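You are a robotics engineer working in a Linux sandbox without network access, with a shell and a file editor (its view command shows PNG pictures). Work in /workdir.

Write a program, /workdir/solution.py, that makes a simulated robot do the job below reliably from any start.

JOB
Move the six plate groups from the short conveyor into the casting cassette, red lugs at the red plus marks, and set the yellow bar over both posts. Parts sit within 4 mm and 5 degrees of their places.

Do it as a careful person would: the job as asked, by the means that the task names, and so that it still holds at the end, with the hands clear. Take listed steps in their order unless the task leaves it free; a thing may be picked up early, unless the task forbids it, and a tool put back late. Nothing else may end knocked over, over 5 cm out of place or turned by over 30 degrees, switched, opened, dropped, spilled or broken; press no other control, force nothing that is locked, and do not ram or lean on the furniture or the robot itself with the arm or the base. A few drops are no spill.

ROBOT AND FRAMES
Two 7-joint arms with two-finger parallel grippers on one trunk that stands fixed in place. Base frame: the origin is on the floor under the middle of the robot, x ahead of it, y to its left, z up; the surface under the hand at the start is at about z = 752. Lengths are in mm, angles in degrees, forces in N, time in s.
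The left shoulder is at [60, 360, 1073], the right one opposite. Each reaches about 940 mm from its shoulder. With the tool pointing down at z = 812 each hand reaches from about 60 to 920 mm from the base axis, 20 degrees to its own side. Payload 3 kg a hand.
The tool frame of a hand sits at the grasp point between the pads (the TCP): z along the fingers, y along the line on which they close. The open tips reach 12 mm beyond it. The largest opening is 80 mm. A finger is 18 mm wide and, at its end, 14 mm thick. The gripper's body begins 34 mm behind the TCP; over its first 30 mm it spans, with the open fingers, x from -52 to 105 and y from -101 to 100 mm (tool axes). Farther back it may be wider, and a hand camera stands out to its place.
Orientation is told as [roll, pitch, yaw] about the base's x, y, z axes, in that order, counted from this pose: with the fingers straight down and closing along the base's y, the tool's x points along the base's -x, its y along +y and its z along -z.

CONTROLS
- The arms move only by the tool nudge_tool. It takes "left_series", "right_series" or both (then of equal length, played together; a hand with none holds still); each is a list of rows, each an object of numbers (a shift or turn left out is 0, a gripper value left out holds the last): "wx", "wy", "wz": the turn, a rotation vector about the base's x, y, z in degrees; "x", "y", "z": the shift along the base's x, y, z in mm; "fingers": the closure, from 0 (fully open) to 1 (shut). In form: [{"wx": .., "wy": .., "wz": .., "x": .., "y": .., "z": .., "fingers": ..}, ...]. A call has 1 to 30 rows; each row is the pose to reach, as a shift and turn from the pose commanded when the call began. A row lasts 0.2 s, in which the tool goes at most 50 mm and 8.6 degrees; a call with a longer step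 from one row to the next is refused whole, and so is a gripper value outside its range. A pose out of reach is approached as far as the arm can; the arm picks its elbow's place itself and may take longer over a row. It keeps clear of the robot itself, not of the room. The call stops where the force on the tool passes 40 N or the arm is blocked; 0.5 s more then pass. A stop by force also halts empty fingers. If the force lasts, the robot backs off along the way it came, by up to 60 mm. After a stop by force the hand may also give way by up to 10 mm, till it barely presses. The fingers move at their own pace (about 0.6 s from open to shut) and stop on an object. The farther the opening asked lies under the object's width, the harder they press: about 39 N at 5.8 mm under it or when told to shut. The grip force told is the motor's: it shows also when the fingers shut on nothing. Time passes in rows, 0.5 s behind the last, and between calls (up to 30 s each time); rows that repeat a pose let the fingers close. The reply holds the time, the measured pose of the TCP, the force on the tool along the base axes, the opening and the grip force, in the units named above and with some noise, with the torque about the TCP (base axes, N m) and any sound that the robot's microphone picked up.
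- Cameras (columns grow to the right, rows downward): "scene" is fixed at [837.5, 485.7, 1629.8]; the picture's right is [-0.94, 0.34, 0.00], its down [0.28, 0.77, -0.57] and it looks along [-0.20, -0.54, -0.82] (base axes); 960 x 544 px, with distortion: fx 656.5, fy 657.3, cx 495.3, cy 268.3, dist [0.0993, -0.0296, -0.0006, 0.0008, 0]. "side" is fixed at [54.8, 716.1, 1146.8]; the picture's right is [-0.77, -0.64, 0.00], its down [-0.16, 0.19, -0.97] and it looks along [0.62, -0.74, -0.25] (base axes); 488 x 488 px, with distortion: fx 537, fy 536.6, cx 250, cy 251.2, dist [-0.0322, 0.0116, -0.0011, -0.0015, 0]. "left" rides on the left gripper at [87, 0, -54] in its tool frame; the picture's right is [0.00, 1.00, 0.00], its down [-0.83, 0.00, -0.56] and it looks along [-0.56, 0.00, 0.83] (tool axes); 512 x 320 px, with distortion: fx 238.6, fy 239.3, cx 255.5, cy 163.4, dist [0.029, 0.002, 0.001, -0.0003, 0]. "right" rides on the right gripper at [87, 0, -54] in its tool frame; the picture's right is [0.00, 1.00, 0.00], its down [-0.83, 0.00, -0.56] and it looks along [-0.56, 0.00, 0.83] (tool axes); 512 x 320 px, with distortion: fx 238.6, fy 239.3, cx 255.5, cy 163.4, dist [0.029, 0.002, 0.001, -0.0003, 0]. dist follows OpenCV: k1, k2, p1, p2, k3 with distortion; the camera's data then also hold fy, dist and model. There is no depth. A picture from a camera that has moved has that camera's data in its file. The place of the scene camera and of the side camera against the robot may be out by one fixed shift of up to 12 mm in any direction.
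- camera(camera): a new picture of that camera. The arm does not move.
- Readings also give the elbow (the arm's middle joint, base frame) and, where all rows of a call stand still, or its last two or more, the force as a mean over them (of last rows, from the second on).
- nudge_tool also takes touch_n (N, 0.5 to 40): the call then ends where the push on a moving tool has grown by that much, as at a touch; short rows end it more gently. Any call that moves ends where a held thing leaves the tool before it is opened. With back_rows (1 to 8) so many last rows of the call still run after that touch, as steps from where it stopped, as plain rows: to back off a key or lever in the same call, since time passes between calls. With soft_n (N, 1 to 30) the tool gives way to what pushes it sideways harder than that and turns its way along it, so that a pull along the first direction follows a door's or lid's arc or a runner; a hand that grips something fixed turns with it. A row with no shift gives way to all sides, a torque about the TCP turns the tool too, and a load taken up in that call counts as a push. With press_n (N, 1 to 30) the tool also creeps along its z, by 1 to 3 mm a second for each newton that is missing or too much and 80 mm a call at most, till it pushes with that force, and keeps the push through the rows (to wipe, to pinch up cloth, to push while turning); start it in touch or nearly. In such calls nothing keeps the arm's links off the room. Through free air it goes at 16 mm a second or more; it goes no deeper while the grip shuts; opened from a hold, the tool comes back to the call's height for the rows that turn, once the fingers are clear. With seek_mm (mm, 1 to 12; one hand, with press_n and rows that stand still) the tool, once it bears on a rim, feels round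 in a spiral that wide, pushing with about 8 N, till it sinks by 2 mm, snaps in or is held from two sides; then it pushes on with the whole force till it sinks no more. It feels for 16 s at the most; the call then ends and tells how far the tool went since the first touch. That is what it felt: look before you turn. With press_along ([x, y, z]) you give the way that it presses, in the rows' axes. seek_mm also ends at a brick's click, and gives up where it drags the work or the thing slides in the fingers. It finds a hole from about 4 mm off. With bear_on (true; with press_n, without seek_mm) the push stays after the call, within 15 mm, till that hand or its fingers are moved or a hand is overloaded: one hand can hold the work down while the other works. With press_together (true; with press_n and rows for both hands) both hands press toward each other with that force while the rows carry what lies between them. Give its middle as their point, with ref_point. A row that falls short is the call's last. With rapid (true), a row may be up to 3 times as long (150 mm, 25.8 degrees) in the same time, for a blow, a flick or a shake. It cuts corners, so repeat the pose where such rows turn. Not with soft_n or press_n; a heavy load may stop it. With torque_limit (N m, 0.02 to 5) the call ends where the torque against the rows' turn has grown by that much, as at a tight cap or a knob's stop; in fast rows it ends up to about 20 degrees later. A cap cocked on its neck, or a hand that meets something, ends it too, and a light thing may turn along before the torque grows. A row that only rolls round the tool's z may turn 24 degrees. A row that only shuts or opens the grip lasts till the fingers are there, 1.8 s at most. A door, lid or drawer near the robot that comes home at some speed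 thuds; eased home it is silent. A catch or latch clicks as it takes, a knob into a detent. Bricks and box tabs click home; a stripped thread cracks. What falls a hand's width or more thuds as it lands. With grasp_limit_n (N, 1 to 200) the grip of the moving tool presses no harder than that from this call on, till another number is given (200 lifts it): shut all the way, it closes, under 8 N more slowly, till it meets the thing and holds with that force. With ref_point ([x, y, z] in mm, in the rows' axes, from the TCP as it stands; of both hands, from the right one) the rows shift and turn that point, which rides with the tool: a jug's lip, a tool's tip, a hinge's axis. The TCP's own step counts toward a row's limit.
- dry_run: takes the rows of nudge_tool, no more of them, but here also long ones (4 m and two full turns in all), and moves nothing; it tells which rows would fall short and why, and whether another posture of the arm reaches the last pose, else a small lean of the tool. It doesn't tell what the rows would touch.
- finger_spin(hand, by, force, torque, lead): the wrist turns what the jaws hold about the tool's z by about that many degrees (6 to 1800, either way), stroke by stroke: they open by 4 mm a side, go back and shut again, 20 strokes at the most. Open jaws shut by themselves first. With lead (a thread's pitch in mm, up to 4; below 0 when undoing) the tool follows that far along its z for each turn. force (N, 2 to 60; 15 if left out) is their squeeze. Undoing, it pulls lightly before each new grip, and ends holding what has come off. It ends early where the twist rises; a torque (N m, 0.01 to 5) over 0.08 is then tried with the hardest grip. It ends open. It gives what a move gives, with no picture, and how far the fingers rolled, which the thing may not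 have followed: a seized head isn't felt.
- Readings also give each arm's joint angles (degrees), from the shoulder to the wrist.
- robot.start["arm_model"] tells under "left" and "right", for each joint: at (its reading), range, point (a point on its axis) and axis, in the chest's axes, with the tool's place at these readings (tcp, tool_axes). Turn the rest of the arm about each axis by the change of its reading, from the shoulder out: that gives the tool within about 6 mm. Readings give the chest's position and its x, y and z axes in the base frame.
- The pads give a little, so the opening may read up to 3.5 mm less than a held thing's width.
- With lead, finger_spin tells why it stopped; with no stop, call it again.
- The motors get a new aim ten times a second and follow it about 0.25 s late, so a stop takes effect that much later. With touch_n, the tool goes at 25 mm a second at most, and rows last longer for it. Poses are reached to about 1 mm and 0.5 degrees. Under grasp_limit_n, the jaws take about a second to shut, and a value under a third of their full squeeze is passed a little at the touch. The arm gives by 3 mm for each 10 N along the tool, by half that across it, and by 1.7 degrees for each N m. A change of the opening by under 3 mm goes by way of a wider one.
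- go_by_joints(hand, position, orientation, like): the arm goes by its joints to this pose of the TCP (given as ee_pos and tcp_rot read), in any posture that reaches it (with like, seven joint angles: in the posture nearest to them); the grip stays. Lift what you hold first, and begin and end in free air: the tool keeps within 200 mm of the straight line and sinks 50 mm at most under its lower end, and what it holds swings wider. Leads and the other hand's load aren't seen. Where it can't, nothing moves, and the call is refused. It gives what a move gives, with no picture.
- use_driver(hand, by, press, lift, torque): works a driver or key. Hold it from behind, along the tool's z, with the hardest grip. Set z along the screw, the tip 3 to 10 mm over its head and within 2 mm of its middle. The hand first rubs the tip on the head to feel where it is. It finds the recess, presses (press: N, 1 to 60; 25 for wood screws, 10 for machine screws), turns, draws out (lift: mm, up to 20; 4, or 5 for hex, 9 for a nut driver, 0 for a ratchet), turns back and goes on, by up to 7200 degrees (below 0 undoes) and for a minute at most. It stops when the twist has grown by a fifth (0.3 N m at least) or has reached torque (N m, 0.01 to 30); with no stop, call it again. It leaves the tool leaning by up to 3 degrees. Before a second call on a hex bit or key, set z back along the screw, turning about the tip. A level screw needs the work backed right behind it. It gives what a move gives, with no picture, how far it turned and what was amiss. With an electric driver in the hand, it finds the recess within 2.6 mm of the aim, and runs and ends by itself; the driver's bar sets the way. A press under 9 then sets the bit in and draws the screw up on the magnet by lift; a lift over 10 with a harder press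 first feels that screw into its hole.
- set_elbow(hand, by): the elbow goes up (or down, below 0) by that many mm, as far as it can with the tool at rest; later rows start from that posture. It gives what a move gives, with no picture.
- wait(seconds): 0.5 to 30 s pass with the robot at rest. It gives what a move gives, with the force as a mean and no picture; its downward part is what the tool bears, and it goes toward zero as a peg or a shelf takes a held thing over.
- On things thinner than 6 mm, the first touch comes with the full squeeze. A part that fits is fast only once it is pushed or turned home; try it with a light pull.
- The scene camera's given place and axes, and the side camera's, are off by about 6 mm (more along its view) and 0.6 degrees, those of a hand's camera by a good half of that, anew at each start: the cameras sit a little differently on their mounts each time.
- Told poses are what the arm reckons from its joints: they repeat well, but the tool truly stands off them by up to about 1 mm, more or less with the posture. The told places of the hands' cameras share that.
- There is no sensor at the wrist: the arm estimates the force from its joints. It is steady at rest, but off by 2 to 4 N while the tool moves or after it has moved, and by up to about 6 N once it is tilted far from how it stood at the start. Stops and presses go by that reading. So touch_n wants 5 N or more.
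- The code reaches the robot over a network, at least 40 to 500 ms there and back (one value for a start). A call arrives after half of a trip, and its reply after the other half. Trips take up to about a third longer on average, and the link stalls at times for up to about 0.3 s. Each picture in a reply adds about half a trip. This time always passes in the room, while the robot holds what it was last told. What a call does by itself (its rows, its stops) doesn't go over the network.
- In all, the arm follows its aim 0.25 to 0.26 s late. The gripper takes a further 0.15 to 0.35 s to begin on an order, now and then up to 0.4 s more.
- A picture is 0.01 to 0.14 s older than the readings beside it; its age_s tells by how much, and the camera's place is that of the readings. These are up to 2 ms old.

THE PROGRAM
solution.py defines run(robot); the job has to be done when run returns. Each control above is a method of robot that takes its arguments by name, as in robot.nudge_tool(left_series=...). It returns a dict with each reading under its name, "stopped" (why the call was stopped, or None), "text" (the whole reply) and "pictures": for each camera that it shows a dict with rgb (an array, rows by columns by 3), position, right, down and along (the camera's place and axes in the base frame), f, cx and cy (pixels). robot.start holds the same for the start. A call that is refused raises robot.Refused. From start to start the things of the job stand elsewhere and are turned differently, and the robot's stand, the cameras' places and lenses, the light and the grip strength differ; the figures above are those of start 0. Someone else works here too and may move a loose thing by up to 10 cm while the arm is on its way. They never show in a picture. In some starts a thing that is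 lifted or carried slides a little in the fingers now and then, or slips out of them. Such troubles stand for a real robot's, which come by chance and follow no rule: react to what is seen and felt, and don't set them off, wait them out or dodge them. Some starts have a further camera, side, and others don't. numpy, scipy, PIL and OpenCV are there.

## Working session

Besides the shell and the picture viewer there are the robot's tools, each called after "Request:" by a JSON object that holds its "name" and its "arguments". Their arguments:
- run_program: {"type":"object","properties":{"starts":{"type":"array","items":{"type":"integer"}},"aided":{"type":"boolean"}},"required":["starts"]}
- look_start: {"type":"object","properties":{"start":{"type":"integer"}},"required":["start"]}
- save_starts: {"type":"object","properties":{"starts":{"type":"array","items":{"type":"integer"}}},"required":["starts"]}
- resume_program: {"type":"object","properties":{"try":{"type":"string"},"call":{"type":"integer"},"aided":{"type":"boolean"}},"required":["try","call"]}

Start 0 reads:
time_s: 0.0
left_ee_pos: [605.2, 347.4, 1077.0]
left_tcp_rot: [0.0, 0.0, 0.0]
left_contact_force: [0.0, 0.0, 0.0]
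left_moment: [0.0, 0.0, 0.0]
left_finger_gap: 79.9
left_finger_force: 0.1
left_joint angles: [1.3, -0.6, 0.0, 118.3, 0.0, 62.2, 1.3]
left_elbow: [138.9, 357.9, 1390.0]
right_ee_pos: [624.6, -253.4, 1093.5]
right_tcp_rot: [0.0, 0.0, 0.0]
right_contact_force: [0.0, 0.0, 0.0]
right_moment: [0.0, 0.0, 0.0]
right_finger_gap: 79.9
right_finger_force: 0.1
right_joint angles: [6.0, 3.7, 4.8, 110.5, -0.3, 65.8, 10.9]
right_elbow: [161.1, -341.9, 1383.0]
chest position: [0.1, 0.0, 1073.1]
chest axes: [[1.0, 0.0, 0.0], [0.0, 1.0, 0.0], [0.0, 0.0, 1.0]]
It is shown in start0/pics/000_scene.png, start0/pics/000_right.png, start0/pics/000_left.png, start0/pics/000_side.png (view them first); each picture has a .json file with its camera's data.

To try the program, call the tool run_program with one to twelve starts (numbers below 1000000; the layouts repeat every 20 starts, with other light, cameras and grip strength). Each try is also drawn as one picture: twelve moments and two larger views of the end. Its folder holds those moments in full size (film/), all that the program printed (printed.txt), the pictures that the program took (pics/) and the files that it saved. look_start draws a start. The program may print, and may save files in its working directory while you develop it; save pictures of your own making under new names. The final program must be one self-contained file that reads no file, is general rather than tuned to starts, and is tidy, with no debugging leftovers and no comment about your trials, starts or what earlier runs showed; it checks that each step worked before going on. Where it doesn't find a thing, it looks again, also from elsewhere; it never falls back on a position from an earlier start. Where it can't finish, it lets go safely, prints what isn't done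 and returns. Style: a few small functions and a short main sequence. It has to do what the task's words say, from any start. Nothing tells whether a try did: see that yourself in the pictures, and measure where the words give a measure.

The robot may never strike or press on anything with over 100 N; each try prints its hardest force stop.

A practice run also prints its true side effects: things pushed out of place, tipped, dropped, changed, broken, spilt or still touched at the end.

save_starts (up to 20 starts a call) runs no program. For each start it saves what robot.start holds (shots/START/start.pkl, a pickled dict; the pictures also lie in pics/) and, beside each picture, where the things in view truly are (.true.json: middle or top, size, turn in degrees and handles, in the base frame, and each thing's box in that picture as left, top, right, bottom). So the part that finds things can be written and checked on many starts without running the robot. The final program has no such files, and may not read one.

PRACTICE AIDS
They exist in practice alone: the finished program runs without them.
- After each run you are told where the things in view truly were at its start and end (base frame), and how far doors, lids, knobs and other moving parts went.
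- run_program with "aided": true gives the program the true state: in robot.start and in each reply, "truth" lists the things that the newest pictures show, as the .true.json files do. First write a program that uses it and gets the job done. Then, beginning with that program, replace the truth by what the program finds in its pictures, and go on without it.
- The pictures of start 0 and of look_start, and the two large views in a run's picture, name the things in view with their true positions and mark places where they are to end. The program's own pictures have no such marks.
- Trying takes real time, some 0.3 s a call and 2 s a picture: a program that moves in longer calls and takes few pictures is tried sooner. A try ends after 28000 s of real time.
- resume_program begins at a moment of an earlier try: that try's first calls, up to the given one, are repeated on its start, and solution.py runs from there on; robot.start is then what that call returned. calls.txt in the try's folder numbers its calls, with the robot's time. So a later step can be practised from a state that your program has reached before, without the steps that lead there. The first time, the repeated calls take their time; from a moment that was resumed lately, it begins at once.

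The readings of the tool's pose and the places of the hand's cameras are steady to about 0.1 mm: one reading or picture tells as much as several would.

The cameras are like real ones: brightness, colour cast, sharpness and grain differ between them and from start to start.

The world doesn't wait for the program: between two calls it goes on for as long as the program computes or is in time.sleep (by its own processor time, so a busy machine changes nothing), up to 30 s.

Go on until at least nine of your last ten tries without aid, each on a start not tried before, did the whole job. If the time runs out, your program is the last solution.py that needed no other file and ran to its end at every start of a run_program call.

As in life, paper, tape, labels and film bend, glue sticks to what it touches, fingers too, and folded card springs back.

```bash
cd /workdir; ls -laR . | head -60; cat start0/pics/*.json; nproc; free -g; python3 -V
```

```text
.:
total 16
drwxr-xr-x  4 agent agent 4096 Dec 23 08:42 .
drwxr-xr-x 22 root  root  4096 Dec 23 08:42 ..
drwxr-xr-x  2 agent agent 4096 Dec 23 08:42 pics
drwxr-xr-x  3 agent agent 4096 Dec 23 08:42 start0

./pics:
total 8
drwxr-xr-x 2 agent agent 4096 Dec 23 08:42 .
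drwxr-xr-x 4 agent agent 4096 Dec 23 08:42 ..

./start0:
total 12
drwxr-xr-x 3 agent agent 4096 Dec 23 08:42 .
drwxr-xr-x 4 agent agent 4096 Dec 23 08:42 ..
drwxr-xr-x 2 agent agent 4096 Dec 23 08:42 pics

./start0/pics:
total 1780
drwxr-xr-x 2 agent agent   4096 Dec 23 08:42 .
drwxr-xr-x 3 agent agent   4096 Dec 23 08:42 ..
-rw-r--r-- 1 agent agent    267 Jan  1  1970 000_left.json
-rw-r--r-- 1 agent agent 274573 Jan  1  1970 000_left.png
-rw-r--r-- 1 agent agent    267 Jan  1  1970 000_right.json
-rw-r--r-- 1 agent agent 240368 Jan  1  1970 000_right.png
-rw-r--r-- 1 agent agent    271 Jan  1  1970 000_scene.json
-rw-r--r-- 1 agent agent 848387 Jan  1  1970 000_scene.png
-rw-r--r-- 1 agent agent    273 Jan  1  1970 000_side.json
-rw-r--r-- 1 agent agent 425135 Jan  1  1970 000_side.png
{"position": [519.1, 347.1, 1130.6], "right": [-0.0007, 1.0, 0.0014], "down": [0.8272, -0.0002, 0.562], "along": [0.562, 0.0016, -0.8272], "f": 238.6, "cx": 255.5, "cy": 163.4, "fy": 239.3, "dist": [0.029, 0.002, 0.001, -0.0003, 0], "model": "radial", "age_s": 0.047}{"position": [538.4, -253.3, 1147.4], "right": [-0.0019, 1.0, 0.0019], "down": [0.8271, 0.0006, 0.562], "along": [0.562, 0.0026, -0.8271], "f": 238.6, "cx": 255.5, "cy": 163.4, "fy": 239.3, "dist": [0.029, 0.002, 0.001, -0.0003, 0], "model": "radial", "age_s": 0.038}{"position": [837.5, 485.7, 1629.8], "right": [-0.9397, 0.342, 0.0], "down": [0.2802, 0.77, -0.5732], "along": [-0.196, -0.5387, -0.8194], "f": 656.5, "cx": 495.3, "cy": 268.3, "fy": 657.3, "dist": [0.0993, -0.0296, -0.0006, 0.0008, 0], "model": "radial", "age_s": 0.037}{"position": [54.8, 716.1, 1146.8], "right": [-0.7677, -0.6408, 0.0], "down": [-0.1585, 0.19, -0.9689], "along": [0.6208, -0.7439, -0.2474], "f": 537.0, "cx": 250.0, "cy": 251.2, "fy": 536.6, "dist":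 [-0.0322, 0.0116, -0.0011, -0.0015, 0], "model": "radial", "age_s": 0.02}2
               total        used        free      shared  buff/cache   available
Mem:               3           0           3           0           0           3
Swap:              0           0           0
Python 3.13.15
```

View /workdir/start0/pics/000_scene.png

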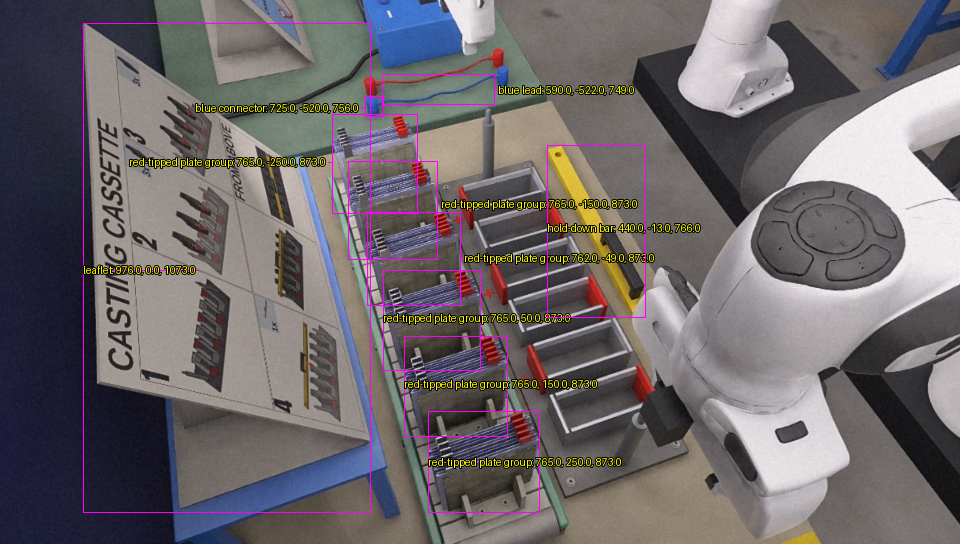

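View /workdir/start0/pics/000_right.png

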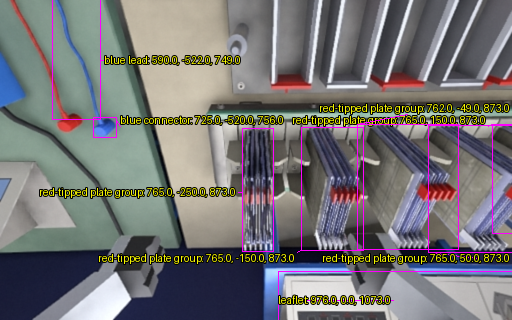

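View /workdir/start0/pics/000_left.png

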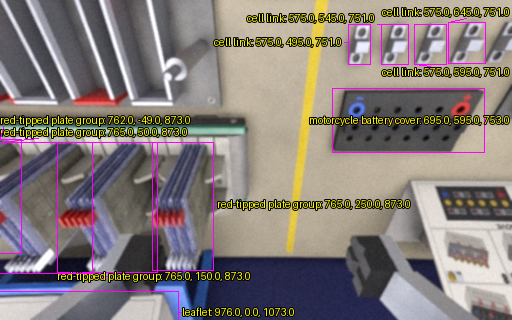

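View /workdir/start0/pics/000_side.png

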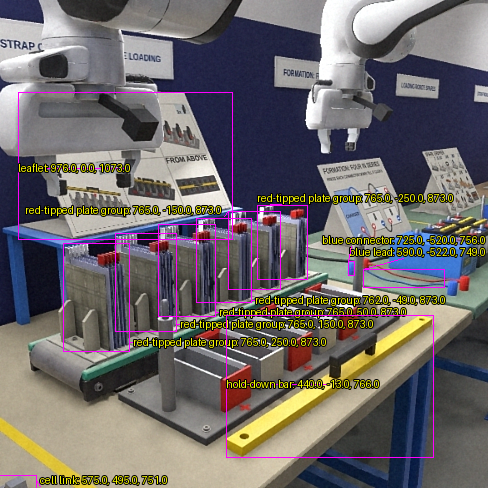

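Request:
{"name": "save_starts", "arguments": {"starts": [0,1,2,3,4,5,6,7,8,9,10,11,12,13,14,15,16,17,18,19]}}

```text
shots/0: start.pkl, pics/000_scene.true.json, pics/000_right.true.json, pics/000_left.true.json, pics/000_side.true.json
shots/1: start.pkl, pics/000_scene.true.json, pics/000_right.true.json, pics/000_left.true.json, pics/000_side.true.json
shots/2: start.pkl, pics/000_scene.true.json, pics/000_right.true.json, pics/000_left.true.json, pics/000_side.true.json
shots/3: start.pkl, pics/000_scene.true.json, pics/000_right.true.json, pics/000_left.true.json, pics/000_side.true.json
shots/4: start.pkl, pics/000_scene.true.json, pics/000_right.true.json, pics/000_left.true.json, pics/000_side.true.json
shots/5: start.pkl, pics/000_scene.true.json, pics/000_right.true.json, pics/000_left.true.json, pics/000_side.true.json
shots/6: start.pkl, pics/000_scene.true.json, pics/000_right.true.json, pics/000_left.true.json, pics/000_side.true.json
shots/7: start.pkl, pics/000_scene.true.json, pics/000_right.true.json, pics/000_left.true.json, pics/000_side.true.json
shots/8: start.pkl, pics/000_scene.true.json, pics/000_right.true.json, pics/000_left.true.json, pics/000_side.true.json
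shots/9: start.pkl, pics/000_scene.true.json, pics/000_right.true.json, pics/000_left.true.json, pics/000_side.true.json
shots/10: start.pkl, pics/000_scene.true.json, pics/000_right.true.json, pics/000_left.true.json, pics/000_side.true.json
shots/11: start.pkl, pics/000_scene.true.json, pics/000_right.true.json, pics/000_left.true.json, pics/000_side.true.json
shots/12: start.pkl, pics/000_scene.true.json, pics/000_right.true.json, pics/000_left.true.json, pics/000_side.true.json
shots/13: start.pkl, pics/000_scene.true.json, pics/000_right.true.json, pics/000_left.true.json, pics/000_side.true.json
shots/14: start.pkl, pics/000_scene.true.json, pics/000_right.true.json, pics/000_left.true.json, pics/000_side.true.json
shots/15: start.pkl, pics/000_scene.true.json, pics/000_right.true.json, pics/000_left.true.json, pics/000_side.true.json
shots/16: start.pkl, pics/000_scene.true.json, pics/000_right.true.json, pics/000_left.true.json, pics/000_side.true.json
shots/17: start.pkl, pics/000_scene.true.json, pics/000_right.true.json, pics/000_left.true.json, pics/000_side.true.json
shots/18: start.pkl, pics/000_scene.true.json, pics/000_right.true.json, pics/000_left.true.json, pics/000_side.true.json
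shots/19: start.pkl, pics/000_scene.true.json, pics/000_right.true.json, pics/000_left.true.json, pics/000_side.true.json
```

```bash
cd /workdir; ls -R shots/0; cat shots/0/pics/000_scene.true.json; echo; python3 -c "
import pickle
s=pickle.load(open('shots/0/start.pkl','rb'))
for k,v in s.items():
    if k=='pictures':
        for c,p in v.items(): print(c,{a:(b if a!='rgb' else b.shape) for a,b in p.items()})
    else: print(k,repr(v))
"; pip list 2>/dev/null
```

```text
shots/0:
pics
start.pkl

shots/0/pics:
000_left.json
000_left.png
000_left.true.json
000_right.json
000_right.png
000_right.true.json
000_scene.json
000_scene.png
000_scene.true.json
000_side.json
000_side.png
000_side.true.json
{"time_s": 0.0, "things": [{"name": "red-tipped plate group", "centre": [765.0, 250.0, 873.0], "size": [118.0, 38.0, 151.0], "yaw": 0.0, "tilt": 0, "foot_top_z": [798.0, 949.0], "box": [428, 411, 539, 512]}, {"name": "red-tipped plate group", "centre": [765.0, 150.0, 873.0], "size": [118.0, 38.0, 151.0], "yaw": 0.0, "tilt": 0, "foot_top_z": [798.0, 949.0], "box": [404, 336, 507, 436]}, {"name": "red-tipped plate group", "centre": [765.0, 50.0, 873.0], "size": [118.0, 38.0, 151.0], "yaw": 0.0, "tilt": 0, "foot_top_z": [798.0, 949.0], "box": [383, 270, 480, 370]}, {"name": "red-tipped plate group", "centre": [762.0, -49.0, 873.0], "size": [118.0, 38.0, 151.0], "yaw": 1.0, "tilt": 0, "foot_top_z": [798.0, 949.0], "box": [367, 212, 460, 305]}, {"name": "red-tipped plate group", "centre": [765.0, -150.0, 873.0], "size": [118.0, 38.0, 151.0], "yaw": 0.0, "tilt": 0, "foot_top_z": [798.0, 949.0], "box": [348, 161, 437, 259]}, {"name": "red-tipped plate group", "centre": [765.0, -250.0, 873.0], "size": [118.0, 38.0, 151.0], "yaw": 0.0, "tilt": 0, "foot_top_z": [798.0, 949.0], "box":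 [332, 114, 417, 213]}, {"name": "hold-down bar", "centre": [440.0, -13.0, 766.0], "size": [580.0, 28.0, 52.0], "yaw": -92.0, "tilt": 0, "foot_top_z": [740.0, 792.0], "box": [547, 145, 645, 317]}, {"name": "cell link", "centre": [575.0, 495.0, 751.0], "size": [50.0, 17.0, 23.0], "yaw": 0.0, "tilt": 0, "foot_top_z": [740.0, 763.0]}, {"name": "cell link", "centre": [575.0, 545.0, 751.0], "size": [50.0, 17.0, 23.0], "yaw": 0.0, "tilt": 0, "foot_top_z": [740.0, 763.0]}, {"name": "cell link", "centre": [575.0, 595.0, 751.0], "size": [50.0, 17.0, 23.0], "yaw": 0.0, "tilt": 0, "foot_top_z": [740.0, 763.0]}, {"name": "motorcycle battery cover", "centre": [695.0, 595.0, 753.0], "size": [209.0, 109.0, 26.0], "yaw": -90.0, "tilt": 0, "foot_top_z": [740.0, 766.0]}, {"name": "leaflet", "centre": [976.0, 0.0, 1073.0], "size": [420.0, 193.0, 265.0], "yaw": -90.0, "tilt": 0, "foot_top_z": [940.0, 1205.0], "box": [83, 23, 370, 512]}, {"name": "blue lead", "centre": [590.0, -522.0, 749.0], "corners": [[473.0, -520.0, 760.0], [707.0, -520.0, 760.0], [707.0, -520.0, 760.0], [473.0, -520.0, 760.0]], "top_z": 761.0, "box": [382, 74, 494, 104]}, {"name": "blue connector", "centre": [725.0, -520.0, 756.0], "size": [22.0, 22.0, 33.0], "yaw": 180.0, "tilt": 0, "foot_top_z": [740.0, 773.0], "box": [365, 96, 383, 116]}, {"name": "cell link", "centre": [575.0, 645.0, 751.0], "size": [50.0, 17.0, 23.0], "yaw": 0.0, "tilt": 0, "foot_top_z": [740.0, 763.0]}]}
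stopped None
text 'time_s: 0.0\nleft_ee_pos: [605.2, 347.4, 1077.0]\nleft_tcp_rot: [0.0, 0.0, 0.0]\nleft_contact_force: [0.0, 0.0, 0.0]\nleft_moment: [0.0, 0.0, 0.0]\nleft_finger_gap: 79.9\nleft_finger_force: 0.1\nleft_joint angles: [1.3, -0.6, 0.0, 118.3, 0.0, 62.2, 1.3]\nleft_elbow: [138.9, 357.9, 1390.0]\nright_ee_pos: [624.6, -253.4, 1093.5]\nright_tcp_rot: [0.0, 0.0, 0.0]\nright_contact_force: [0.0, 0.0, 0.0]\nright_moment: [0.0, 0.0, 0.0]\nright_finger_gap: 79.9\nright_finger_force: 0.1\nright_joint angles: [6.0, 3.7, 4.8, 110.5, -0.3, 65.8, 10.9]\nright_elbow: [161.1, -341.9, 1383.0]\nchest position: [0.1, 0.0, 1073.1]\nchest axes: [[1.0, 0.0, 0.0], [0.0, 1.0, 0.0], [0.0, 0.0, 1.0]]'
time_s 0.0
left_ee_pos [605.2, 347.4, 1077.0]
left_tcp_rot [0.0, 0.0, 0.0]
left_contact_force [0.0, 0.0, 0.0]
left_moment [0.0, 0.0, 0.0]
left_finger_gap 79.9
left_finger_force 0.1
left_joint angles [1.3, -0.6, 0.0, 118.3, 0.0, 62.2, 1.3]
left_elbow [138.9, 357.9, 1390.0]
right_ee_pos [624.6, -253.4, 1093.5]
right_tcp_rot [0.0, 0.0, 0.0]
right_contact_force [0.0, 0.0, 0.0]
right_moment [0.0, 0.0, 0.0]
right_finger_gap 79.9
right_finger_force 0.1
right_joint angles [6.0, 3.7, 4.8, 110.5, -0.3, 65.8, 10.9]
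right_elbow [161.1, -341.9, 1383.0]
chest position [0.1, 0.0, 1073.1]
chest axes [[1.0, 0.0, 0.0], [0.0, 1.0, 0.0], [0.0, 0.0, 1.0]]
scene {'position': array([ 837.5,  485.7, 1629.8]), 'right': array([-0.9397,  0.342 ,  0.    ]), 'down': array([ 0.2802,  0.77  , -0.5732]), 'along': array([-0.196 , -0.5387, -0.8194]), 'f': 656.5, 'cx': 495.3, 'cy': 268.3, 'fy': 657.3, 'dist': array([ 0.0993, -0.0296, -0.0006,  0.0008,  0.    ]), 'model': 'radial', 'age_s': 0.037, 'rgb': (544, 960, 3)}
right {'position': array([ 538.4, -253.3, 1147.4]), 'right': array([-0.0019,  1.    ,  0.0019]), 'down': array([8.271e-01, 6.000e-04, 5.620e-01]), 'along': array([ 0.562 ,  0.0026, -0.8271]), 'f': 238.6, 'cx': 255.5, 'cy': 163.4, 'fy': 239.3, 'dist': array([ 0.029 ,  0.002 ,  0.001 , -0.0003,  0.    ]), 'model': 'radial', 'age_s': 0.038, 'rgb': (320, 512, 3)}
left {'position': array([ 519.1,  347.1, 1130.6]), 'right': array([-7.0e-04,  1.0e+00,  1.4e-03]), 'down': array([ 8.272e-01, -2.000e-04,  5.620e-01]), 'along': array([ 0.562 ,  0.0016, -0.8272]), 'f': 238.6, 'cx': 255.5, 'cy': 163.4, 'fy': 239.3, 'dist': array([ 0.029 ,  0.002 ,  0.001 , -0.0003,  0.    ]), 'model': 'radial', 'age_s': 0.047, 'rgb': (320, 512, 3)}
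side {'position': array([  54.8,  716.1, 1146.8]), 'right': array([-0.7677, -0.6408,  0.    ]), 'down': array([-0.1585,  0.19  , -0.9689]), 'along': array([ 0.6208, -0.7439, -0.2474]), 'f': 537.0, 'cx': 250.0, 'cy': 251.2, 'fy': 536.6, 'dist': array([-0.0322,  0.0116, -0.0011, -0.0015,  0.    ]), 'model': 'radial', 'age_s': 0.02, 'rgb': (488, 488, 3)}
arm_model {'left': {'at': [1.33, -0.59, 0.0, 118.34, 0.01, 62.24, 1.29], 'range': [[-164.0, 164.0], [-99.0, 99.0], [-164.0, 164.0], [6.0, 174.0], [-164.0, 164.0], [-33.0, 179.0], [-209.0, 119.0]], 'point': [[60.0, 360.0, 0.0], [60.0, 360.0, 0.0], [56.7, 360.1, 316.0], [139.2, 358.2, 316.8], [517.3, 349.4, 211.0], [517.3, 349.4, 211.0], [605.3, 347.4, 104.1]], 'axis': [[0.0, 0.0, -1.0], [0.0231, 0.9997, 0.0], [0.0103, -0.0002, -0.9999], [0.0232, 0.9997, 0.0], [-0.8847, 0.0205, 0.4656], [0.023, 0.9997, -0.0002], [-0.0001, 0.0002, 1.0]], 'slides': [False, False, False, False, False, False, False], 'tcp': [605.3, 347.3, 4.1], 'tool_axes': [[-1.0, 0.0006, -0.0001], [0.0006, 1.0, -0.0002], [0.0001, -0.0002, -1.0]]}, 'right': {'at': [5.98, 3.71, 4.83, 110.54, -0.34, 65.76, 10.9], 'range': [[-164.0, 164.0], [-99.0, 99.0], [-164.0, 164.0], [6.0, 174.0], [-164.0, 164.0], [-33.0, 179.0], [-209.0, 119.0]], 'point': [[60.0, -360.0, 0.0], [60.0, -360.0, 0.0], [80.4, -357.9, 315.3], [161.2, -342.4, 310.0], [538.4, -270.0, 227.6], [538.4, -270.0, 227.6], [624.8, -253.3, 120.6]], 'axis': [[0.0, 0.0, 1.0], [-0.1042, 0.9946, 0.0], [0.0644, 0.0068, 0.9979], [-0.1873, 0.9823, 0.0055], [0.8953, 0.173, -0.4105], [-0.1897, 0.9818, 0.0001], [0.0, 0.0001, -1.0]], 'slides': [False, False, False, False, False, False, False], 'tcp': [624.8, -253.3, 20.6], 'tool_axes': [[-1.0, -0.0006, 0.0], [-0.0006, 1.0, 0.0001], [0.0, 0.0001, -1.0]]}}
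```

```bash
cd /workdir; python3 -c "
import pickle,json
for i in range(20):
    s=pickle.load(open(f'shots/{i}/start.pkl','rb'))
    print('START',i,[k for k in s if k in('scene','side','left','right')], s['left_ee_pos'],s['right_ee_pos'],s['left_tcp_rot'],s['right_tcp_rot'],s['chest position'],s['scene']['position'], s['scene']['along'], s.get('side',{}).get('position'))
    t=json.load(open(f'shots/{i}/pics/000_scene.true.json'))
    for x in t['things']:
        if 'plate' in x['name'] or 'bar' in x['name'] or 'leaflet' in x['name'] or 'cass' in x['name']: print('   ',x['name'],x['centre'],x['size'],x['yaw'],x['tilt'],x['foot_top_z'])
"; python3 -c "import cv2,scipy,numpy,PIL;print(cv2.__version__,scipy.__version__,numpy.__version__)"; python3 -c "import matplotlib"
```

```text
4.12.0 1.16.1 2.3.5Traceback (most recent call last):
  File "<string>", line 5, in <module>
    print('START',i,[k for k in s if k in('scene','side','left','right')], s['left_ee_pos'],s['right_ee_pos'],s['left_tcp_rot'],s['right_tcp_rot'],s['chest position'],s['scene']['position'], s['scene']['along'], s.get('side',{}).get('position'))
                                                                                                                                                                       ~^^^^^^^^^
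KeyError: 'scene'
Traceback (most recent call last):
  File "<string>", line 1, in <module>
    import matplotlib
ModuleNotFoundError: No module named 'matplotlib'
```

View /workdir/shots/0/pics/000_scene.png

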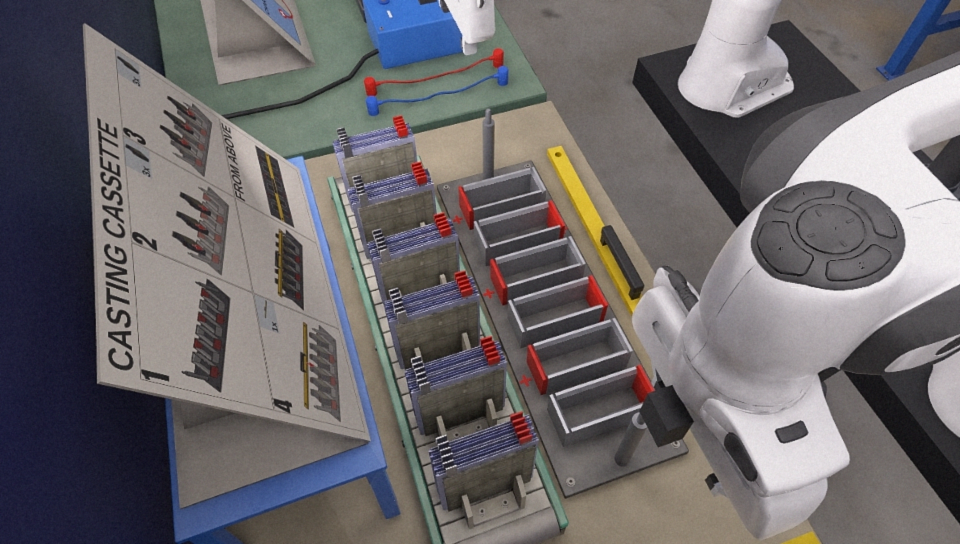

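```bash
cd /workdir; python3 -c "
import pickle,json
for i in range(20):
    s=pickle.load(open(f'shots/{i}/start.pkl','rb'))
    p=s['pictures']
    print('START',i,list(p), s['left_ee_pos'],s['right_ee_pos'],s['left_tcp_rot'],s['right_tcp_rot'],s['chest position'],p['scene']['position'], p['scene']['along'], p.get('side',{}).get('position'))
    t=json.load(open(f'shots/{i}/pics/000_scene.true.json'))
    for x in t['things']:
        if 'plate' in x['name'] or 'bar' in x['name'] or 'leaflet' in x['name'] or 'cass' in x['name']: print('   ',x['name'][:10],x['centre'],x['size'],x['yaw'],x['tilt'],x['foot_top_z'])
"
```

```text
START 0 ['scene', 'right', 'left', 'side'] [605.2, 347.4, 1077.0] [624.6, -253.4, 1093.5] [0.0, 0.0, 0.0] [0.0, 0.0, 0.0] [0.1, 0.0, 1073.1] [ 837.5  485.7 1629.8] [-0.196  -0.5387 -0.8194] [  54.8  716.1 1146.8]
    red-tipped [765.0, 250.0, 873.0] [118.0, 38.0, 151.0] 0.0 0 [798.0, 949.0]
    red-tipped [765.0, 150.0, 873.0] [118.0, 38.0, 151.0] 0.0 0 [798.0, 949.0]
    red-tipped [765.0, 50.0, 873.0] [118.0, 38.0, 151.0] 0.0 0 [798.0, 949.0]
    red-tipped [762.0, -49.0, 873.0] [118.0, 38.0, 151.0] 1.0 0 [798.0, 949.0]
    red-tipped [765.0, -150.0, 873.0] [118.0, 38.0, 151.0] 0.0 0 [798.0, 949.0]
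    red-tipped [765.0, -250.0, 873.0] [118.0, 38.0, 151.0] 0.0 0 [798.0, 949.0]
    hold-down  [440.0, -13.0, 766.0] [580.0, 28.0, 52.0] -92.0 0 [740.0, 792.0]
    leaflet [976.0, 0.0, 1073.0] [420.0, 193.0, 265.0] -90.0 0 [940.0, 1205.0]
START 1 ['scene', 'right', 'left', 'side'] [638.9, 102.7, 1060.6] [404.0, -354.9, 1061.3] [-0.1, 0.0, 0.0] [0.0, 0.0, 0.0] [-0.1, 0.2, 1072.9] [ 182.  -979.7 1831.2] [ 0.2633  0.631  -0.7298] [   80.6 -1293.5  1234. ]
    red-tipped [665.0, 100.0, 873.0] [118.0, 38.0, 151.0] 0.0 0 [798.0, 949.0]
    red-tipped [665.0, 0.0, 873.0] [118.0, 38.0, 151.0] 0.0 0 [798.0, 949.0]
    red-tipped [665.0, -100.0, 873.0] [118.0, 38.0, 151.0] 0.0 0 [798.0, 949.0]
    red-tipped [663.0, -199.0, 873.0] [118.0, 38.0, 151.0] 0.0 0 [798.0, 949.0]
    red-tipped [665.0, -300.0, 873.0] [118.0, 38.0, 151.0] 0.0 0 [798.0, 949.0]
    red-tipped [665.0, -400.0, 873.0] [118.0, 38.0, 151.0] 0.0 0 [798.0, 949.0]
    hold-down  [346.0, -185.0, 766.0] [580.0, 28.0, 52.0] -88.0 0 [740.0, 792.0]
    leaflet [879.0, -142.0, 1073.0] [420.0, 193.0, 265.0] -90.0 0 [940.0, 1205.0]
START 2 ['scene', 'right', 'left', 'side'] [586.6, 281.6, 1080.2] [542.7, -233.2, 1119.4] [0.0, 0.0, 0.0] [0.0, 0.0, 0.0] [-0.1, -0.0, 1073.1] [ 586.7 -748.3 1421.4] [-0.1801  0.7928 -0.5822] [ 105.1  742.4 1203.4]
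    red-tipped [615.0, 200.0, 873.0] [118.0, 38.0, 151.0] 0.0 0 [798.0, 949.0]
    red-tipped [615.0, 100.0, 873.0] [118.0, 38.0, 151.0] 0.0 0 [798.0, 949.0]
    red-tipped [618.0, 1.0, 873.0] [118.0, 38.0, 151.0] 0.0 0 [798.0, 949.0]
    red-tipped [614.0, -102.0, 873.0] [118.0, 38.0, 151.0] 1.0 0 [798.0, 949.0]
    red-tipped [615.0, -200.0, 873.0] [118.0, 38.0, 151.0] 0.0 0 [798.0, 949.0]
    red-tipped [611.0, -299.0, 873.0] [118.0, 38.0, 151.0] -1.0 0 [798.0, 949.0]
    hold-down  [271.0, -79.0, 766.0] [580.0, 28.0, 52.0] -88.0 0 [740.0, 792.0]
    leaflet [826.0, -50.0, 1073.0] [420.0, 193.0, 265.0] -90.0 0 [940.0, 1205.0]
START 3 ['scene', 'right', 'left', 'side'] [549.4, 118.9, 1094.8] [508.2, -310.5, 1083.9] [0.0, 0.1, 0.0] [0.0, 0.0, -0.1] [-0.0, 0.0, 1073.0] [-106.1 1651.5 1986.7] [ 0.3009 -0.8177 -0.4908] [  56.8 -879.3 1142.7]
    red-tipped [665.0, 150.0, 873.0] [118.0, 38.0, 151.0] 0.0 0 [798.0, 949.0]
    red-tipped [665.0, 50.0, 873.0] [118.0, 38.0, 151.0] 0.0 0 [798.0, 949.0]
    red-tipped [665.0, -50.0, 873.0] [118.0, 38.0, 151.0] 0.0 0 [798.0, 949.0]
    red-tipped [665.0, -150.0, 873.0] [118.0, 38.0, 151.0] 0.0 0 [798.0, 949.0]
    red-tipped [665.0, -250.0, 873.0] [118.0, 38.0, 151.0] 0.0 0 [798.0, 949.0]
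    red-tipped [665.0, -350.0, 873.0] [118.0, 38.0, 151.0] 0.0 0 [798.0, 949.0]
    hold-down  [327.0, -141.0, 766.0] [580.0, 28.0, 52.0] -90.0 0 [740.0, 792.0]
    leaflet [869.0, -109.0, 1073.0] [420.0, 193.0, 265.0] -90.0 0 [940.0, 1205.0]
START 4 ['scene', 'right', 'left', 'side'] [418.5, 579.1, 1094.2] [502.8, -303.7, 1126.9] [0.0, 0.0, 0.0] [0.1, 0.1, -0.1] [0.2, 0.1, 1072.9] [ 352.5  747.5 1682.9] [ 0.1396 -0.7812 -0.6085] [  -87.3 -1091.2  1393.8]
    red-tipped [721.0, 99.0, 873.0] [118.0, 38.0, 151.0] 0.0 0 [798.0, 949.0]
    red-tipped [715.0, 0.0, 873.0] [118.0, 38.0, 151.0] 0.0 0 [798.0, 949.0]
    red-tipped [715.0, -100.0, 873.0] [118.0, 38.0, 151.0] 0.0 0 [798.0, 949.0]
    red-tipped [715.0, -200.0, 873.0] [118.0, 38.0, 151.0] 0.0 0 [798.0, 949.0]
    red-tipped [715.0, -300.0, 873.0] [118.0, 38.0, 151.0] 0.0 0 [798.0, 949.0]
    red-tipped [715.0, -400.0, 873.0] [118.0, 38.0, 151.0] 0.0 0 [798.0, 949.0]
    hold-down  [378.0, -173.0, 766.0] [580.0, 28.0, 52.0] -87.0 0 [740.0, 792.0]
START 5 ['scene', 'right', 'left', 'side'] [561.4, 239.3, 1075.1] [481.1, -191.8, 1100.8] [0.0, 0.0, 0.0] [0.0, 0.0, 0.1] [-0.1, 0.1, 1073.1] [ 534.9 -723.3 1454.8] [-0.0949  0.7986 -0.5944] [   -9.6 -1104.9  1355.9]
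    red-tipped [615.0, 200.0, 873.0] [118.0, 38.0, 151.0] 0.0 0 [798.0, 949.0]
    red-tipped [615.0, 100.0, 873.0] [118.0, 38.0, 151.0] 0.0 0 [798.0, 949.0]
    red-tipped [615.0, 0.0, 873.0] [118.0, 38.0, 151.0] 0.0 0 [798.0, 949.0]
    red-tipped [615.0, -100.0, 873.0] [118.0, 38.0, 151.0] -4.0 0 [798.0, 949.0]
    red-tipped [615.0, -200.0, 873.0] [118.0, 38.0, 151.0] 0.0 0 [798.0, 949.0]
    red-tipped [615.0, -300.0, 873.0] [118.0, 38.0, 151.0] 0.0 0 [798.0, 949.0]
    hold-down  [287.0, 15.0, 766.0] [580.0, 28.0, 52.0] -93.0 0 [740.0, 792.0]
    leaflet [831.0, -50.0, 1073.0] [420.0, 193.0, 265.0] -90.0 0 [940.0, 1205.0]
START 6 ['scene', 'right', 'left', 'side'] [549.7, 291.7, 1085.9] [614.5, -264.1, 1098.1] [0.0, 0.0, 0.0] [0.0, 0.0, -0.1] [-0.1, -0.0, 1073.0] [  68.3 -627.4 1432.3] [ 0.4777  0.6548 -0.5857] [-239.  1008.8 1273. ]
    red-tipped [615.0, 250.0, 873.0] [118.0, 38.0, 151.0] 0.0 0 [798.0, 949.0]
    red-tipped [615.0, 150.0, 873.0] [118.0, 38.0, 151.0] 0.0 0 [798.0, 949.0]
    red-tipped [615.0, 50.0, 873.0] [118.0, 38.0, 151.0] 0.0 0 [798.0, 949.0]
    red-tipped [615.0, -50.0, 873.0] [118.0, 38.0, 151.0] 0.0 0 [798.0, 949.0]
    red-tipped [615.0, -150.0, 873.0] [118.0, 38.0, 151.0] 0.0 0 [798.0, 949.0]
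    red-tipped [615.0, -250.0, 873.0] [118.0, 38.0, 151.0] 0.0 0 [798.0, 949.0]
    hold-down  [283.0, 41.0, 766.0] [580.0, 28.0, 52.0] -86.0 0 [740.0, 792.0]
    leaflet [821.0, 9.0, 1073.0] [420.0, 193.0, 265.0] -91.0 0 [940.0, 1205.0]
START 7 ['scene', 'right', 'left', 'side'] [493.6, 207.9, 1063.5] [447.1, -256.1, 1117.2] [0.0, 0.0, 0.0] [0.0, 0.0, 0.0] [0.1, 0.0, 1073.1] [ 756.1 -726.3 1477.1] [-0.3005  0.7237 -0.6212] [  94.2 -892.6 1102.6]
    red-tipped [665.0, 200.0, 873.0] [118.0, 38.0, 151.0] 0.0 0 [798.0, 949.0]
    red-tipped [665.0, 100.0, 873.0] [118.0, 38.0, 151.0] 0.0 0 [798.0, 949.0]
    red-tipped [665.0, 0.0, 873.0] [118.0, 38.0, 151.0] 0.0 0 [798.0, 949.0]
    red-tipped [665.0, -100.0, 873.0] [118.0, 38.0, 151.0] 0.0 0 [798.0, 949.0]
    red-tipped [665.0, -200.0, 873.0] [118.0, 38.0, 151.0] 0.0 0 [798.0, 949.0]
    red-tipped [665.0, -300.0, 873.0] [118.0, 38.0, 151.0] 0.0 0 [798.0, 949.0]
    hold-down  [325.0, -136.0, 766.0] [580.0, 28.0, 52.0] -91.0 0 [740.0, 792.0]
START 8 ['scene', 'right', 'left', 'side'] [611.8, 285.9, 1164.0] [545.6, -228.1, 1102.1] [0.0, 0.0, -0.1] [0.0, 0.0, 0.0] [0.1, 0.1, 1072.9] [ 210.3  668.9 1454.1] [ 0.2562 -0.7701 -0.5843] [  263.  -1171.3  1375. ]
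    red-tipped [665.0, 200.0, 873.0] [118.0, 38.0, 151.0] 0.0 0 [798.0, 949.0]
    red-tipped [665.0, 100.0, 873.0] [118.0, 38.0, 151.0] 0.0 0 [798.0, 949.0]
    red-tipped [665.0, 0.0, 873.0] [118.0, 38.0, 151.0] 0.0 0 [798.0, 949.0]
    red-tipped [665.0, -100.0, 873.0] [118.0, 38.0, 151.0] 0.0 0 [798.0, 949.0]
    red-tipped [665.0, -200.0, 873.0] [118.0, 38.0, 151.0] 0.0 0 [798.0, 949.0]
    red-tipped [665.0, -300.0, 873.0] [118.0, 38.0, 151.0] 0.0 0 [798.0, 949.0]
    hold-down  [321.0, -49.0, 766.0] [580.0, 28.0, 52.0] -86.0 0 [740.0, 792.0]
    leaflet [882.0, -61.0, 1073.0] [420.0, 193.0, 265.0] -90.0 0 [940.0, 1205.0]
START 9 ['scene', 'right', 'left', 'side'] [653.9, 178.9, 1120.2] [555.1, -256.5, 1110.0] [0.0, 0.0, 0.0] [0.0, 0.0, 0.0] [-0.0, 0.0, 1072.9] [ 773.9 -602.  1559. ] [-0.2797  0.6124 -0.7394] [  61.8  691.7 1128.5]
    red-tipped [665.0, 150.0, 873.0] [118.0, 38.0, 151.0] 0.0 0 [798.0, 949.0]
    red-tipped [668.0, 49.0, 873.0] [118.0, 38.0, 151.0] 3.0 0 [798.0, 949.0]
    red-tipped [665.0, -50.0, 873.0] [118.0, 38.0, 151.0] 0.0 0 [798.0, 949.0]
    red-tipped [665.0, -150.0, 873.0] [118.0, 38.0, 151.0] 0.0 0 [798.0, 949.0]
    red-tipped [665.0, -250.0, 873.0] [118.0, 38.0, 151.0] 0.0 0 [798.0, 949.0]
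    red-tipped [665.0, -350.0, 873.0] [118.0, 38.0, 151.0] 0.0 0 [798.0, 949.0]
    hold-down  [345.0, -39.0, 766.0] [580.0, 28.0, 52.0] -89.0 0 [740.0, 792.0]
    leaflet [876.0, -100.0, 1073.0] [420.0, 193.0, 265.0] -90.0 0 [940.0, 1205.0]
START 10 ['scene', 'right', 'left', 'side'] [464.2, 314.2, 1159.1] [661.1, -183.1, 1089.0] [0.1, 0.2, -0.2] [0.0, 0.0, -0.1] [0.0, -0.1, 1073.0] [ 397.1  715.4 1480.3] [ 0.1077 -0.7705 -0.6282] [ -33.6 1091.2 1288.9]
    red-tipped [665.0, 300.0, 873.0] [118.0, 38.0, 151.0] 0.0 0 [798.0, 949.0]
    red-tipped [665.0, 200.0, 873.0] [118.0, 38.0, 151.0] 0.0 0 [798.0, 949.0]
    red-tipped [665.0, 100.0, 873.0] [118.0, 38.0, 151.0] 0.0 0 [798.0, 949.0]
    red-tipped [665.0, 0.0, 873.0] [118.0, 38.0, 151.0] 0.0 0 [798.0, 949.0]
    red-tipped [665.0, -100.0, 873.0] [118.0, 38.0, 151.0] 0.0 0 [798.0, 949.0]
    red-tipped [665.0, -200.0, 873.0] [118.0, 38.0, 151.0] 0.0 0 [798.0, 949.0]
    hold-down  [342.0, -18.0, 766.0] [580.0, 28.0, 52.0] -89.0 0 [740.0, 792.0]
    leaflet [879.0, 43.0, 1073.0] [420.0, 193.0, 265.0] -91.0 0 [940.0, 1205.0]
START 11 ['scene', 'right', 'left', 'side'] [605.7, 129.7, 1063.9] [324.7, -685.6, 1079.4] [0.0, 0.0, -0.1] [0.0, 0.0, -0.2] [-0.0, -0.1, 1073.0] [ 211.8 -805.6 1710.7] [ 0.3196  0.6687 -0.6714] [ -389.7 -1259.   1192.2]
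    red-tipped [615.0, 150.0, 873.0] [118.0, 38.0, 151.0] 0.0 0 [798.0, 949.0]
    red-tipped [615.0, 50.0, 873.0] [118.0, 38.0, 151.0] 0.0 0 [798.0, 949.0]
    red-tipped [611.0, -48.0, 873.0] [118.0, 38.0, 151.0] 1.0 0 [798.0, 949.0]
    red-tipped [615.0, -150.0, 873.0] [118.0, 38.0, 151.0] 0.0 0 [798.0, 949.0]
    red-tipped [615.0, -250.0, 873.0] [118.0, 38.0, 151.0] 0.0 0 [798.0, 949.0]
    red-tipped [615.0, -350.0, 873.0] [118.0, 38.0, 151.0] 0.0 0 [798.0, 949.0]
    hold-down  [288.0, -110.0, 766.0] [580.0, 28.0, 52.0] -90.0 0 [740.0, 792.0]
    leaflet [825.0, -98.0, 1073.0] [420.0, 193.0, 265.0] -89.0 0 [940.0, 1205.0]
START 12 ['scene', 'right', 'left', 'side'] [619.1, 120.3, 1118.1] [537.9, -303.9, 1161.1] [0.0, 0.0, 0.0] [0.0, 0.0, 0.0] [0.2, 0.0, 1073.0] [ 474.9 -897.  1414.3] [ 0.1091  0.8071 -0.5802] [ -444.8 -1403.1  1273.7]
    red-tipped [765.0, 100.0, 873.0] [118.0, 38.0, 151.0] 0.0 0 [798.0, 949.0]
    red-tipped [765.0, 0.0, 873.0] [118.0, 38.0, 151.0] 0.0 0 [798.0, 949.0]
    red-tipped [768.0, -92.0, 873.0] [118.0, 38.0, 151.0] -87.0 0 [798.0, 949.0]
    red-tipped [765.0, -200.0, 873.0] [118.0, 38.0, 151.0] 0.0 0 [798.0, 949.0]
    red-tipped [765.0, -300.0, 873.0] [118.0, 38.0, 151.0] 0.0 0 [798.0, 949.0]
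    red-tipped [767.0, -412.0, 873.0] [118.0, 38.0, 151.0] -88.0 0 [798.0, 949.0]
    hold-down  [442.0, -184.0, 766.0] [580.0, 28.0, 52.0] -91.0 0 [740.0, 792.0]
START 13 ['scene', 'right', 'left', 'side'] [569.9, 272.5, 1071.8] [382.1, -628.8, 1069.5] [0.0, -0.1, 0.0] [0.0, 0.1, 0.0] [-0.1, -0.1, 1072.8] [ 661.9 -872.6 1580.9] [-0.1893  0.7386 -0.6471] [ -79.7 -920.7 1283.1]
    red-tipped [665.0, 250.0, 873.0] [118.0, 38.0, 151.0] 0.0 0 [798.0, 949.0]
    red-tipped [665.0, 150.0, 873.0] [118.0, 38.0, 151.0] 0.0 0 [798.0, 949.0]
    red-tipped [665.0, 50.0, 873.0] [118.0, 38.0, 151.0] 0.0 0 [798.0, 949.0]
    red-tipped [665.0, -50.0, 873.0] [118.0, 38.0, 151.0] 0.0 0 [798.0, 949.0]
    red-tipped [665.0, -150.0, 873.0] [118.0, 38.0, 151.0] 0.0 0 [798.0, 949.0]
    red-tipped [665.0, -250.0, 873.0] [118.0, 38.0, 151.0] 0.0 0 [798.0, 949.0]
    hold-down  [332.0, 2.0, 766.0] [580.0, 28.0, 52.0] -91.0 0 [740.0, 792.0]
    leaflet [876.0, 0.0, 1073.0] [420.0, 193.0, 265.0] -90.0 0 [940.0, 1205.0]
START 14 ['scene', 'right', 'left', 'side'] [418.5, 578.6, 1157.8] [559.6, -317.7, 1159.9] [0.0, 0.0, 0.0] [0.0, 0.0, 0.0] [-0.0, -0.0, 1072.9] [ 177.2  600.6 1741.2] [ 0.3482 -0.6833 -0.6417] [  -73.  -1117.8  1409.8]
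    red-tipped [765.0, 98.0, 873.0] [118.0, 38.0, 151.0] 1.0 0 [798.0, 949.0]
    red-tipped [765.0, 0.0, 873.0] [118.0, 38.0, 151.0] 0.0 0 [798.0, 949.0]
    red-tipped [765.0, -100.0, 873.0] [118.0, 38.0, 151.0] 0.0 0 [798.0, 949.0]
    red-tipped [765.0, -200.0, 873.0] [118.0, 38.0, 151.0] 0.0 0 [798.0, 949.0]
    red-tipped [768.0, -303.0, 873.0] [118.0, 38.0, 151.0] 0.0 0 [798.0, 949.0]
    red-tipped [765.0, -400.0, 873.0] [118.0, 38.0, 151.0] 0.0 0 [798.0, 949.0]
    hold-down  [447.0, -226.0, 766.0] [580.0, 28.0, 52.0] -89.0 0 [740.0, 792.0]
START 15 ['scene', 'right', 'left', 'side'] [665.9, 113.1, 1115.2] [536.7, -357.9, 1157.5] [0.0, 0.0, 0.0] [0.0, 0.1, 0.0] [-0.1, 0.2, 1073.0] [ 343.2  896.3 1664.6] [ 0.1312 -0.756  -0.6413] [ 292.2 -896.4 1289.7]
    red-tipped [615.0, 150.0, 873.0] [118.0, 38.0, 151.0] 0.0 0 [798.0, 949.0]
    red-tipped [615.0, 50.0, 873.0] [118.0, 38.0, 151.0] 0.0 0 [798.0, 949.0]
    red-tipped [615.0, -50.0, 873.0] [118.0, 38.0, 151.0] 0.0 0 [798.0, 949.0]
    red-tipped [615.0, -150.0, 873.0] [118.0, 38.0, 151.0] 0.0 0 [798.0, 949.0]
    red-tipped [615.0, -250.0, 873.0] [118.0, 38.0, 151.0] 0.0 0 [798.0, 949.0]
    red-tipped [615.0, -350.0, 873.0] [118.0, 38.0, 151.0] 0.0 0 [798.0, 949.0]
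    hold-down  [270.0, -97.0, 766.0] [580.0, 28.0, 52.0] -91.0 0 [740.0, 792.0]
    leaflet [828.0, -102.0, 1073.0] [420.0, 193.0, 265.0] -91.0 0 [940.0, 1205.0]
START 16 ['scene', 'right', 'left', 'side'] [514.0, 319.9, 1149.9] [535.9, -174.8, 1127.4] [0.1, -0.1, 0.0] [0.0, 0.0, -0.1] [0.1, 0.0, 1072.9] [ 440.7  703.2 1488.9] [ 0.1365 -0.7453 -0.6526] [  54.9 -665.  1174.3]
    red-tipped [765.0, 250.0, 873.0] [118.0, 38.0, 151.0] 0.0 0 [798.0, 949.0]
    red-tipped [765.0, 150.0, 873.0] [118.0, 38.0, 151.0] 0.0 0 [798.0, 949.0]
    red-tipped [765.0, 50.0, 873.0] [118.0, 38.0, 151.0] 0.0 0 [798.0, 949.0]
    red-tipped [765.0, -50.0, 873.0] [118.0, 38.0, 151.0] 0.0 0 [798.0, 949.0]
    red-tipped [765.0, -150.0, 873.0] [118.0, 38.0, 151.0] 0.0 0 [798.0, 949.0]
    red-tipped [765.0, -250.0, 873.0] [118.0, 38.0, 151.0] 0.0 0 [798.0, 949.0]
    hold-down  [435.0, 44.0, 766.0] [580.0, 28.0, 52.0] -93.0 0 [740.0, 792.0]
START 17 ['scene', 'right', 'left', 'side'] [497.5, 254.0, 1141.3] [648.6, -250.3, 1068.7] [0.0, 0.0, -0.1] [0.0, 0.0, -0.1] [-0.1, -0.1, 1073.0] [ 498.9  670.4 1460.1] [ 0.1095 -0.7955 -0.596 ] [-506.7 1658.9 1678.7]
    red-tipped [762.0, 250.0, 873.0] [118.0, 38.0, 151.0] -3.0 0 [798.0, 949.0]
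    red-tipped [765.0, 150.0, 873.0] [118.0, 38.0, 151.0] 0.0 0 [798.0, 949.0]
    red-tipped [765.0, 50.0, 873.0] [118.0, 38.0, 151.0] 0.0 0 [798.0, 949.0]
    red-tipped [779.0, -50.0, 873.0] [118.0, 38.0, 151.0] -3.0 0 [798.0, 949.0]
    red-tipped [765.0, -150.0, 873.0] [118.0, 38.0, 151.0] 0.0 0 [798.0, 949.0]
    red-tipped [765.0, -250.0, 873.0] [118.0, 38.0, 151.0] 0.0 0 [798.0, 949.0]
    hold-down  [438.0, -110.0, 766.0] [580.0, 28.0, 52.0] -90.0 0 [740.0, 792.0]
    leaflet [976.0, 0.0, 1073.0] [420.0, 193.0, 265.0] -90.0 0 [940.0, 1205.0]
START 18 ['scene', 'right', 'left', 'side'] [440.6, 275.9, 1093.3] [655.7, -211.8, 1101.0] [-0.1, -0.1, -0.1] [0.1, 0.0, -0.1] [-0.1, 0.2, 1073.0] [ 732.7  574.8 1623.4] [-0.1507 -0.5871 -0.7953] [-442.  1336.2 1337.3]
    red-tipped [715.0, 250.0, 873.0] [118.0, 38.0, 151.0] 0.0 0 [798.0, 949.0]
    red-tipped [715.0, 150.0, 873.0] [118.0, 38.0, 151.0] 0.0 0 [798.0, 949.0]
    red-tipped [715.0, 50.0, 873.0] [118.0, 38.0, 151.0] 0.0 0 [798.0, 949.0]
    red-tipped [717.0, -49.0, 873.0] [118.0, 38.0, 151.0] 3.0 0 [798.0, 949.0]
    red-tipped [715.0, -150.0, 873.0] [118.0, 38.0, 151.0] 0.0 0 [798.0, 949.0]
    red-tipped [715.0, -250.0, 873.0] [118.0, 38.0, 151.0] 0.0 0 [798.0, 949.0]
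    hold-down  [380.0, 88.0, 766.0] [580.0, 28.0, 52.0] -87.0 0 [740.0, 792.0]
    leaflet [922.0, -7.0, 1073.0] [420.0, 193.0, 265.0] -88.0 0 [940.0, 1205.0]
START 19 ['scene', 'right', 'left', 'side'] [527.4, 263.2, 1061.9] [576.6, -262.9, 1131.7] [0.0, 0.0, 0.0] [0.0, 0.0, 0.0] [-0.0, -0.2, 1073.1] [ -205.9 -1126.3  1960.2] [ 0.4693  0.6245 -0.6243] [ 145.1 -808.8 1194.9]
    red-tipped [665.0, 200.0, 873.0] [118.0, 38.0, 151.0] 0.0 0 [798.0, 949.0]
    red-tipped [665.0, 100.0, 873.0] [118.0, 38.0, 151.0] 0.0 0 [798.0, 949.0]
    red-tipped [665.0, 0.0, 873.0] [118.0, 38.0, 151.0] 0.0 0 [798.0, 949.0]
    red-tipped [665.0, -100.0, 873.0] [118.0, 38.0, 151.0] 0.0 0 [798.0, 949.0]
    red-tipped [665.0, -200.0, 873.0] [118.0, 38.0, 151.0] 0.0 0 [798.0, 949.0]
    red-tipped [665.0, -300.0, 873.0] [118.0, 38.0, 151.0] 0.0 0 [798.0, 949.0]
    hold-down  [338.0, -23.0, 766.0] [580.0, 28.0, 52.0] -91.0 0 [740.0, 792.0]
    leaflet [870.0, -47.0, 1073.0] [420.0, 193.0, 265.0] -90.0 0 [940.0, 1205.0]
```

```bash
cd /workdir; mkdir -p dbg; python3 -c "
import cv2,numpy as np
ims=[cv2.resize(cv2.imread(f'shots/{i}/pics/000_scene.png'),(480,272),interpolation=cv2.INTER_AREA) for i in range(20)]
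for i,m in enumerate(ims): cv2.putText(m,str(i),(5,25),0,0.9,(0,255,255),2)
cv2.imwrite('dbg/m.png',np.vstack([np.hstack(ims[r*4:r*4+4]) for r in range(5)]))
im=cv2.imread('shots/0/pics/000_scene.png')
cv2.imwrite('dbg/z.png',cv2.resize(im[90:544,300:720],None,fx=3,fy=3,interpolation=cv2.INTER_CUBIC))
cv2.imwrite('dbg/l.png',cv2.resize(np.rot90(im[0:470,60:390],-1).copy(),None,fx=3,fy=3,interpolation=cv2.INTER_CUBIC))
"
```

```text
(no output)
```

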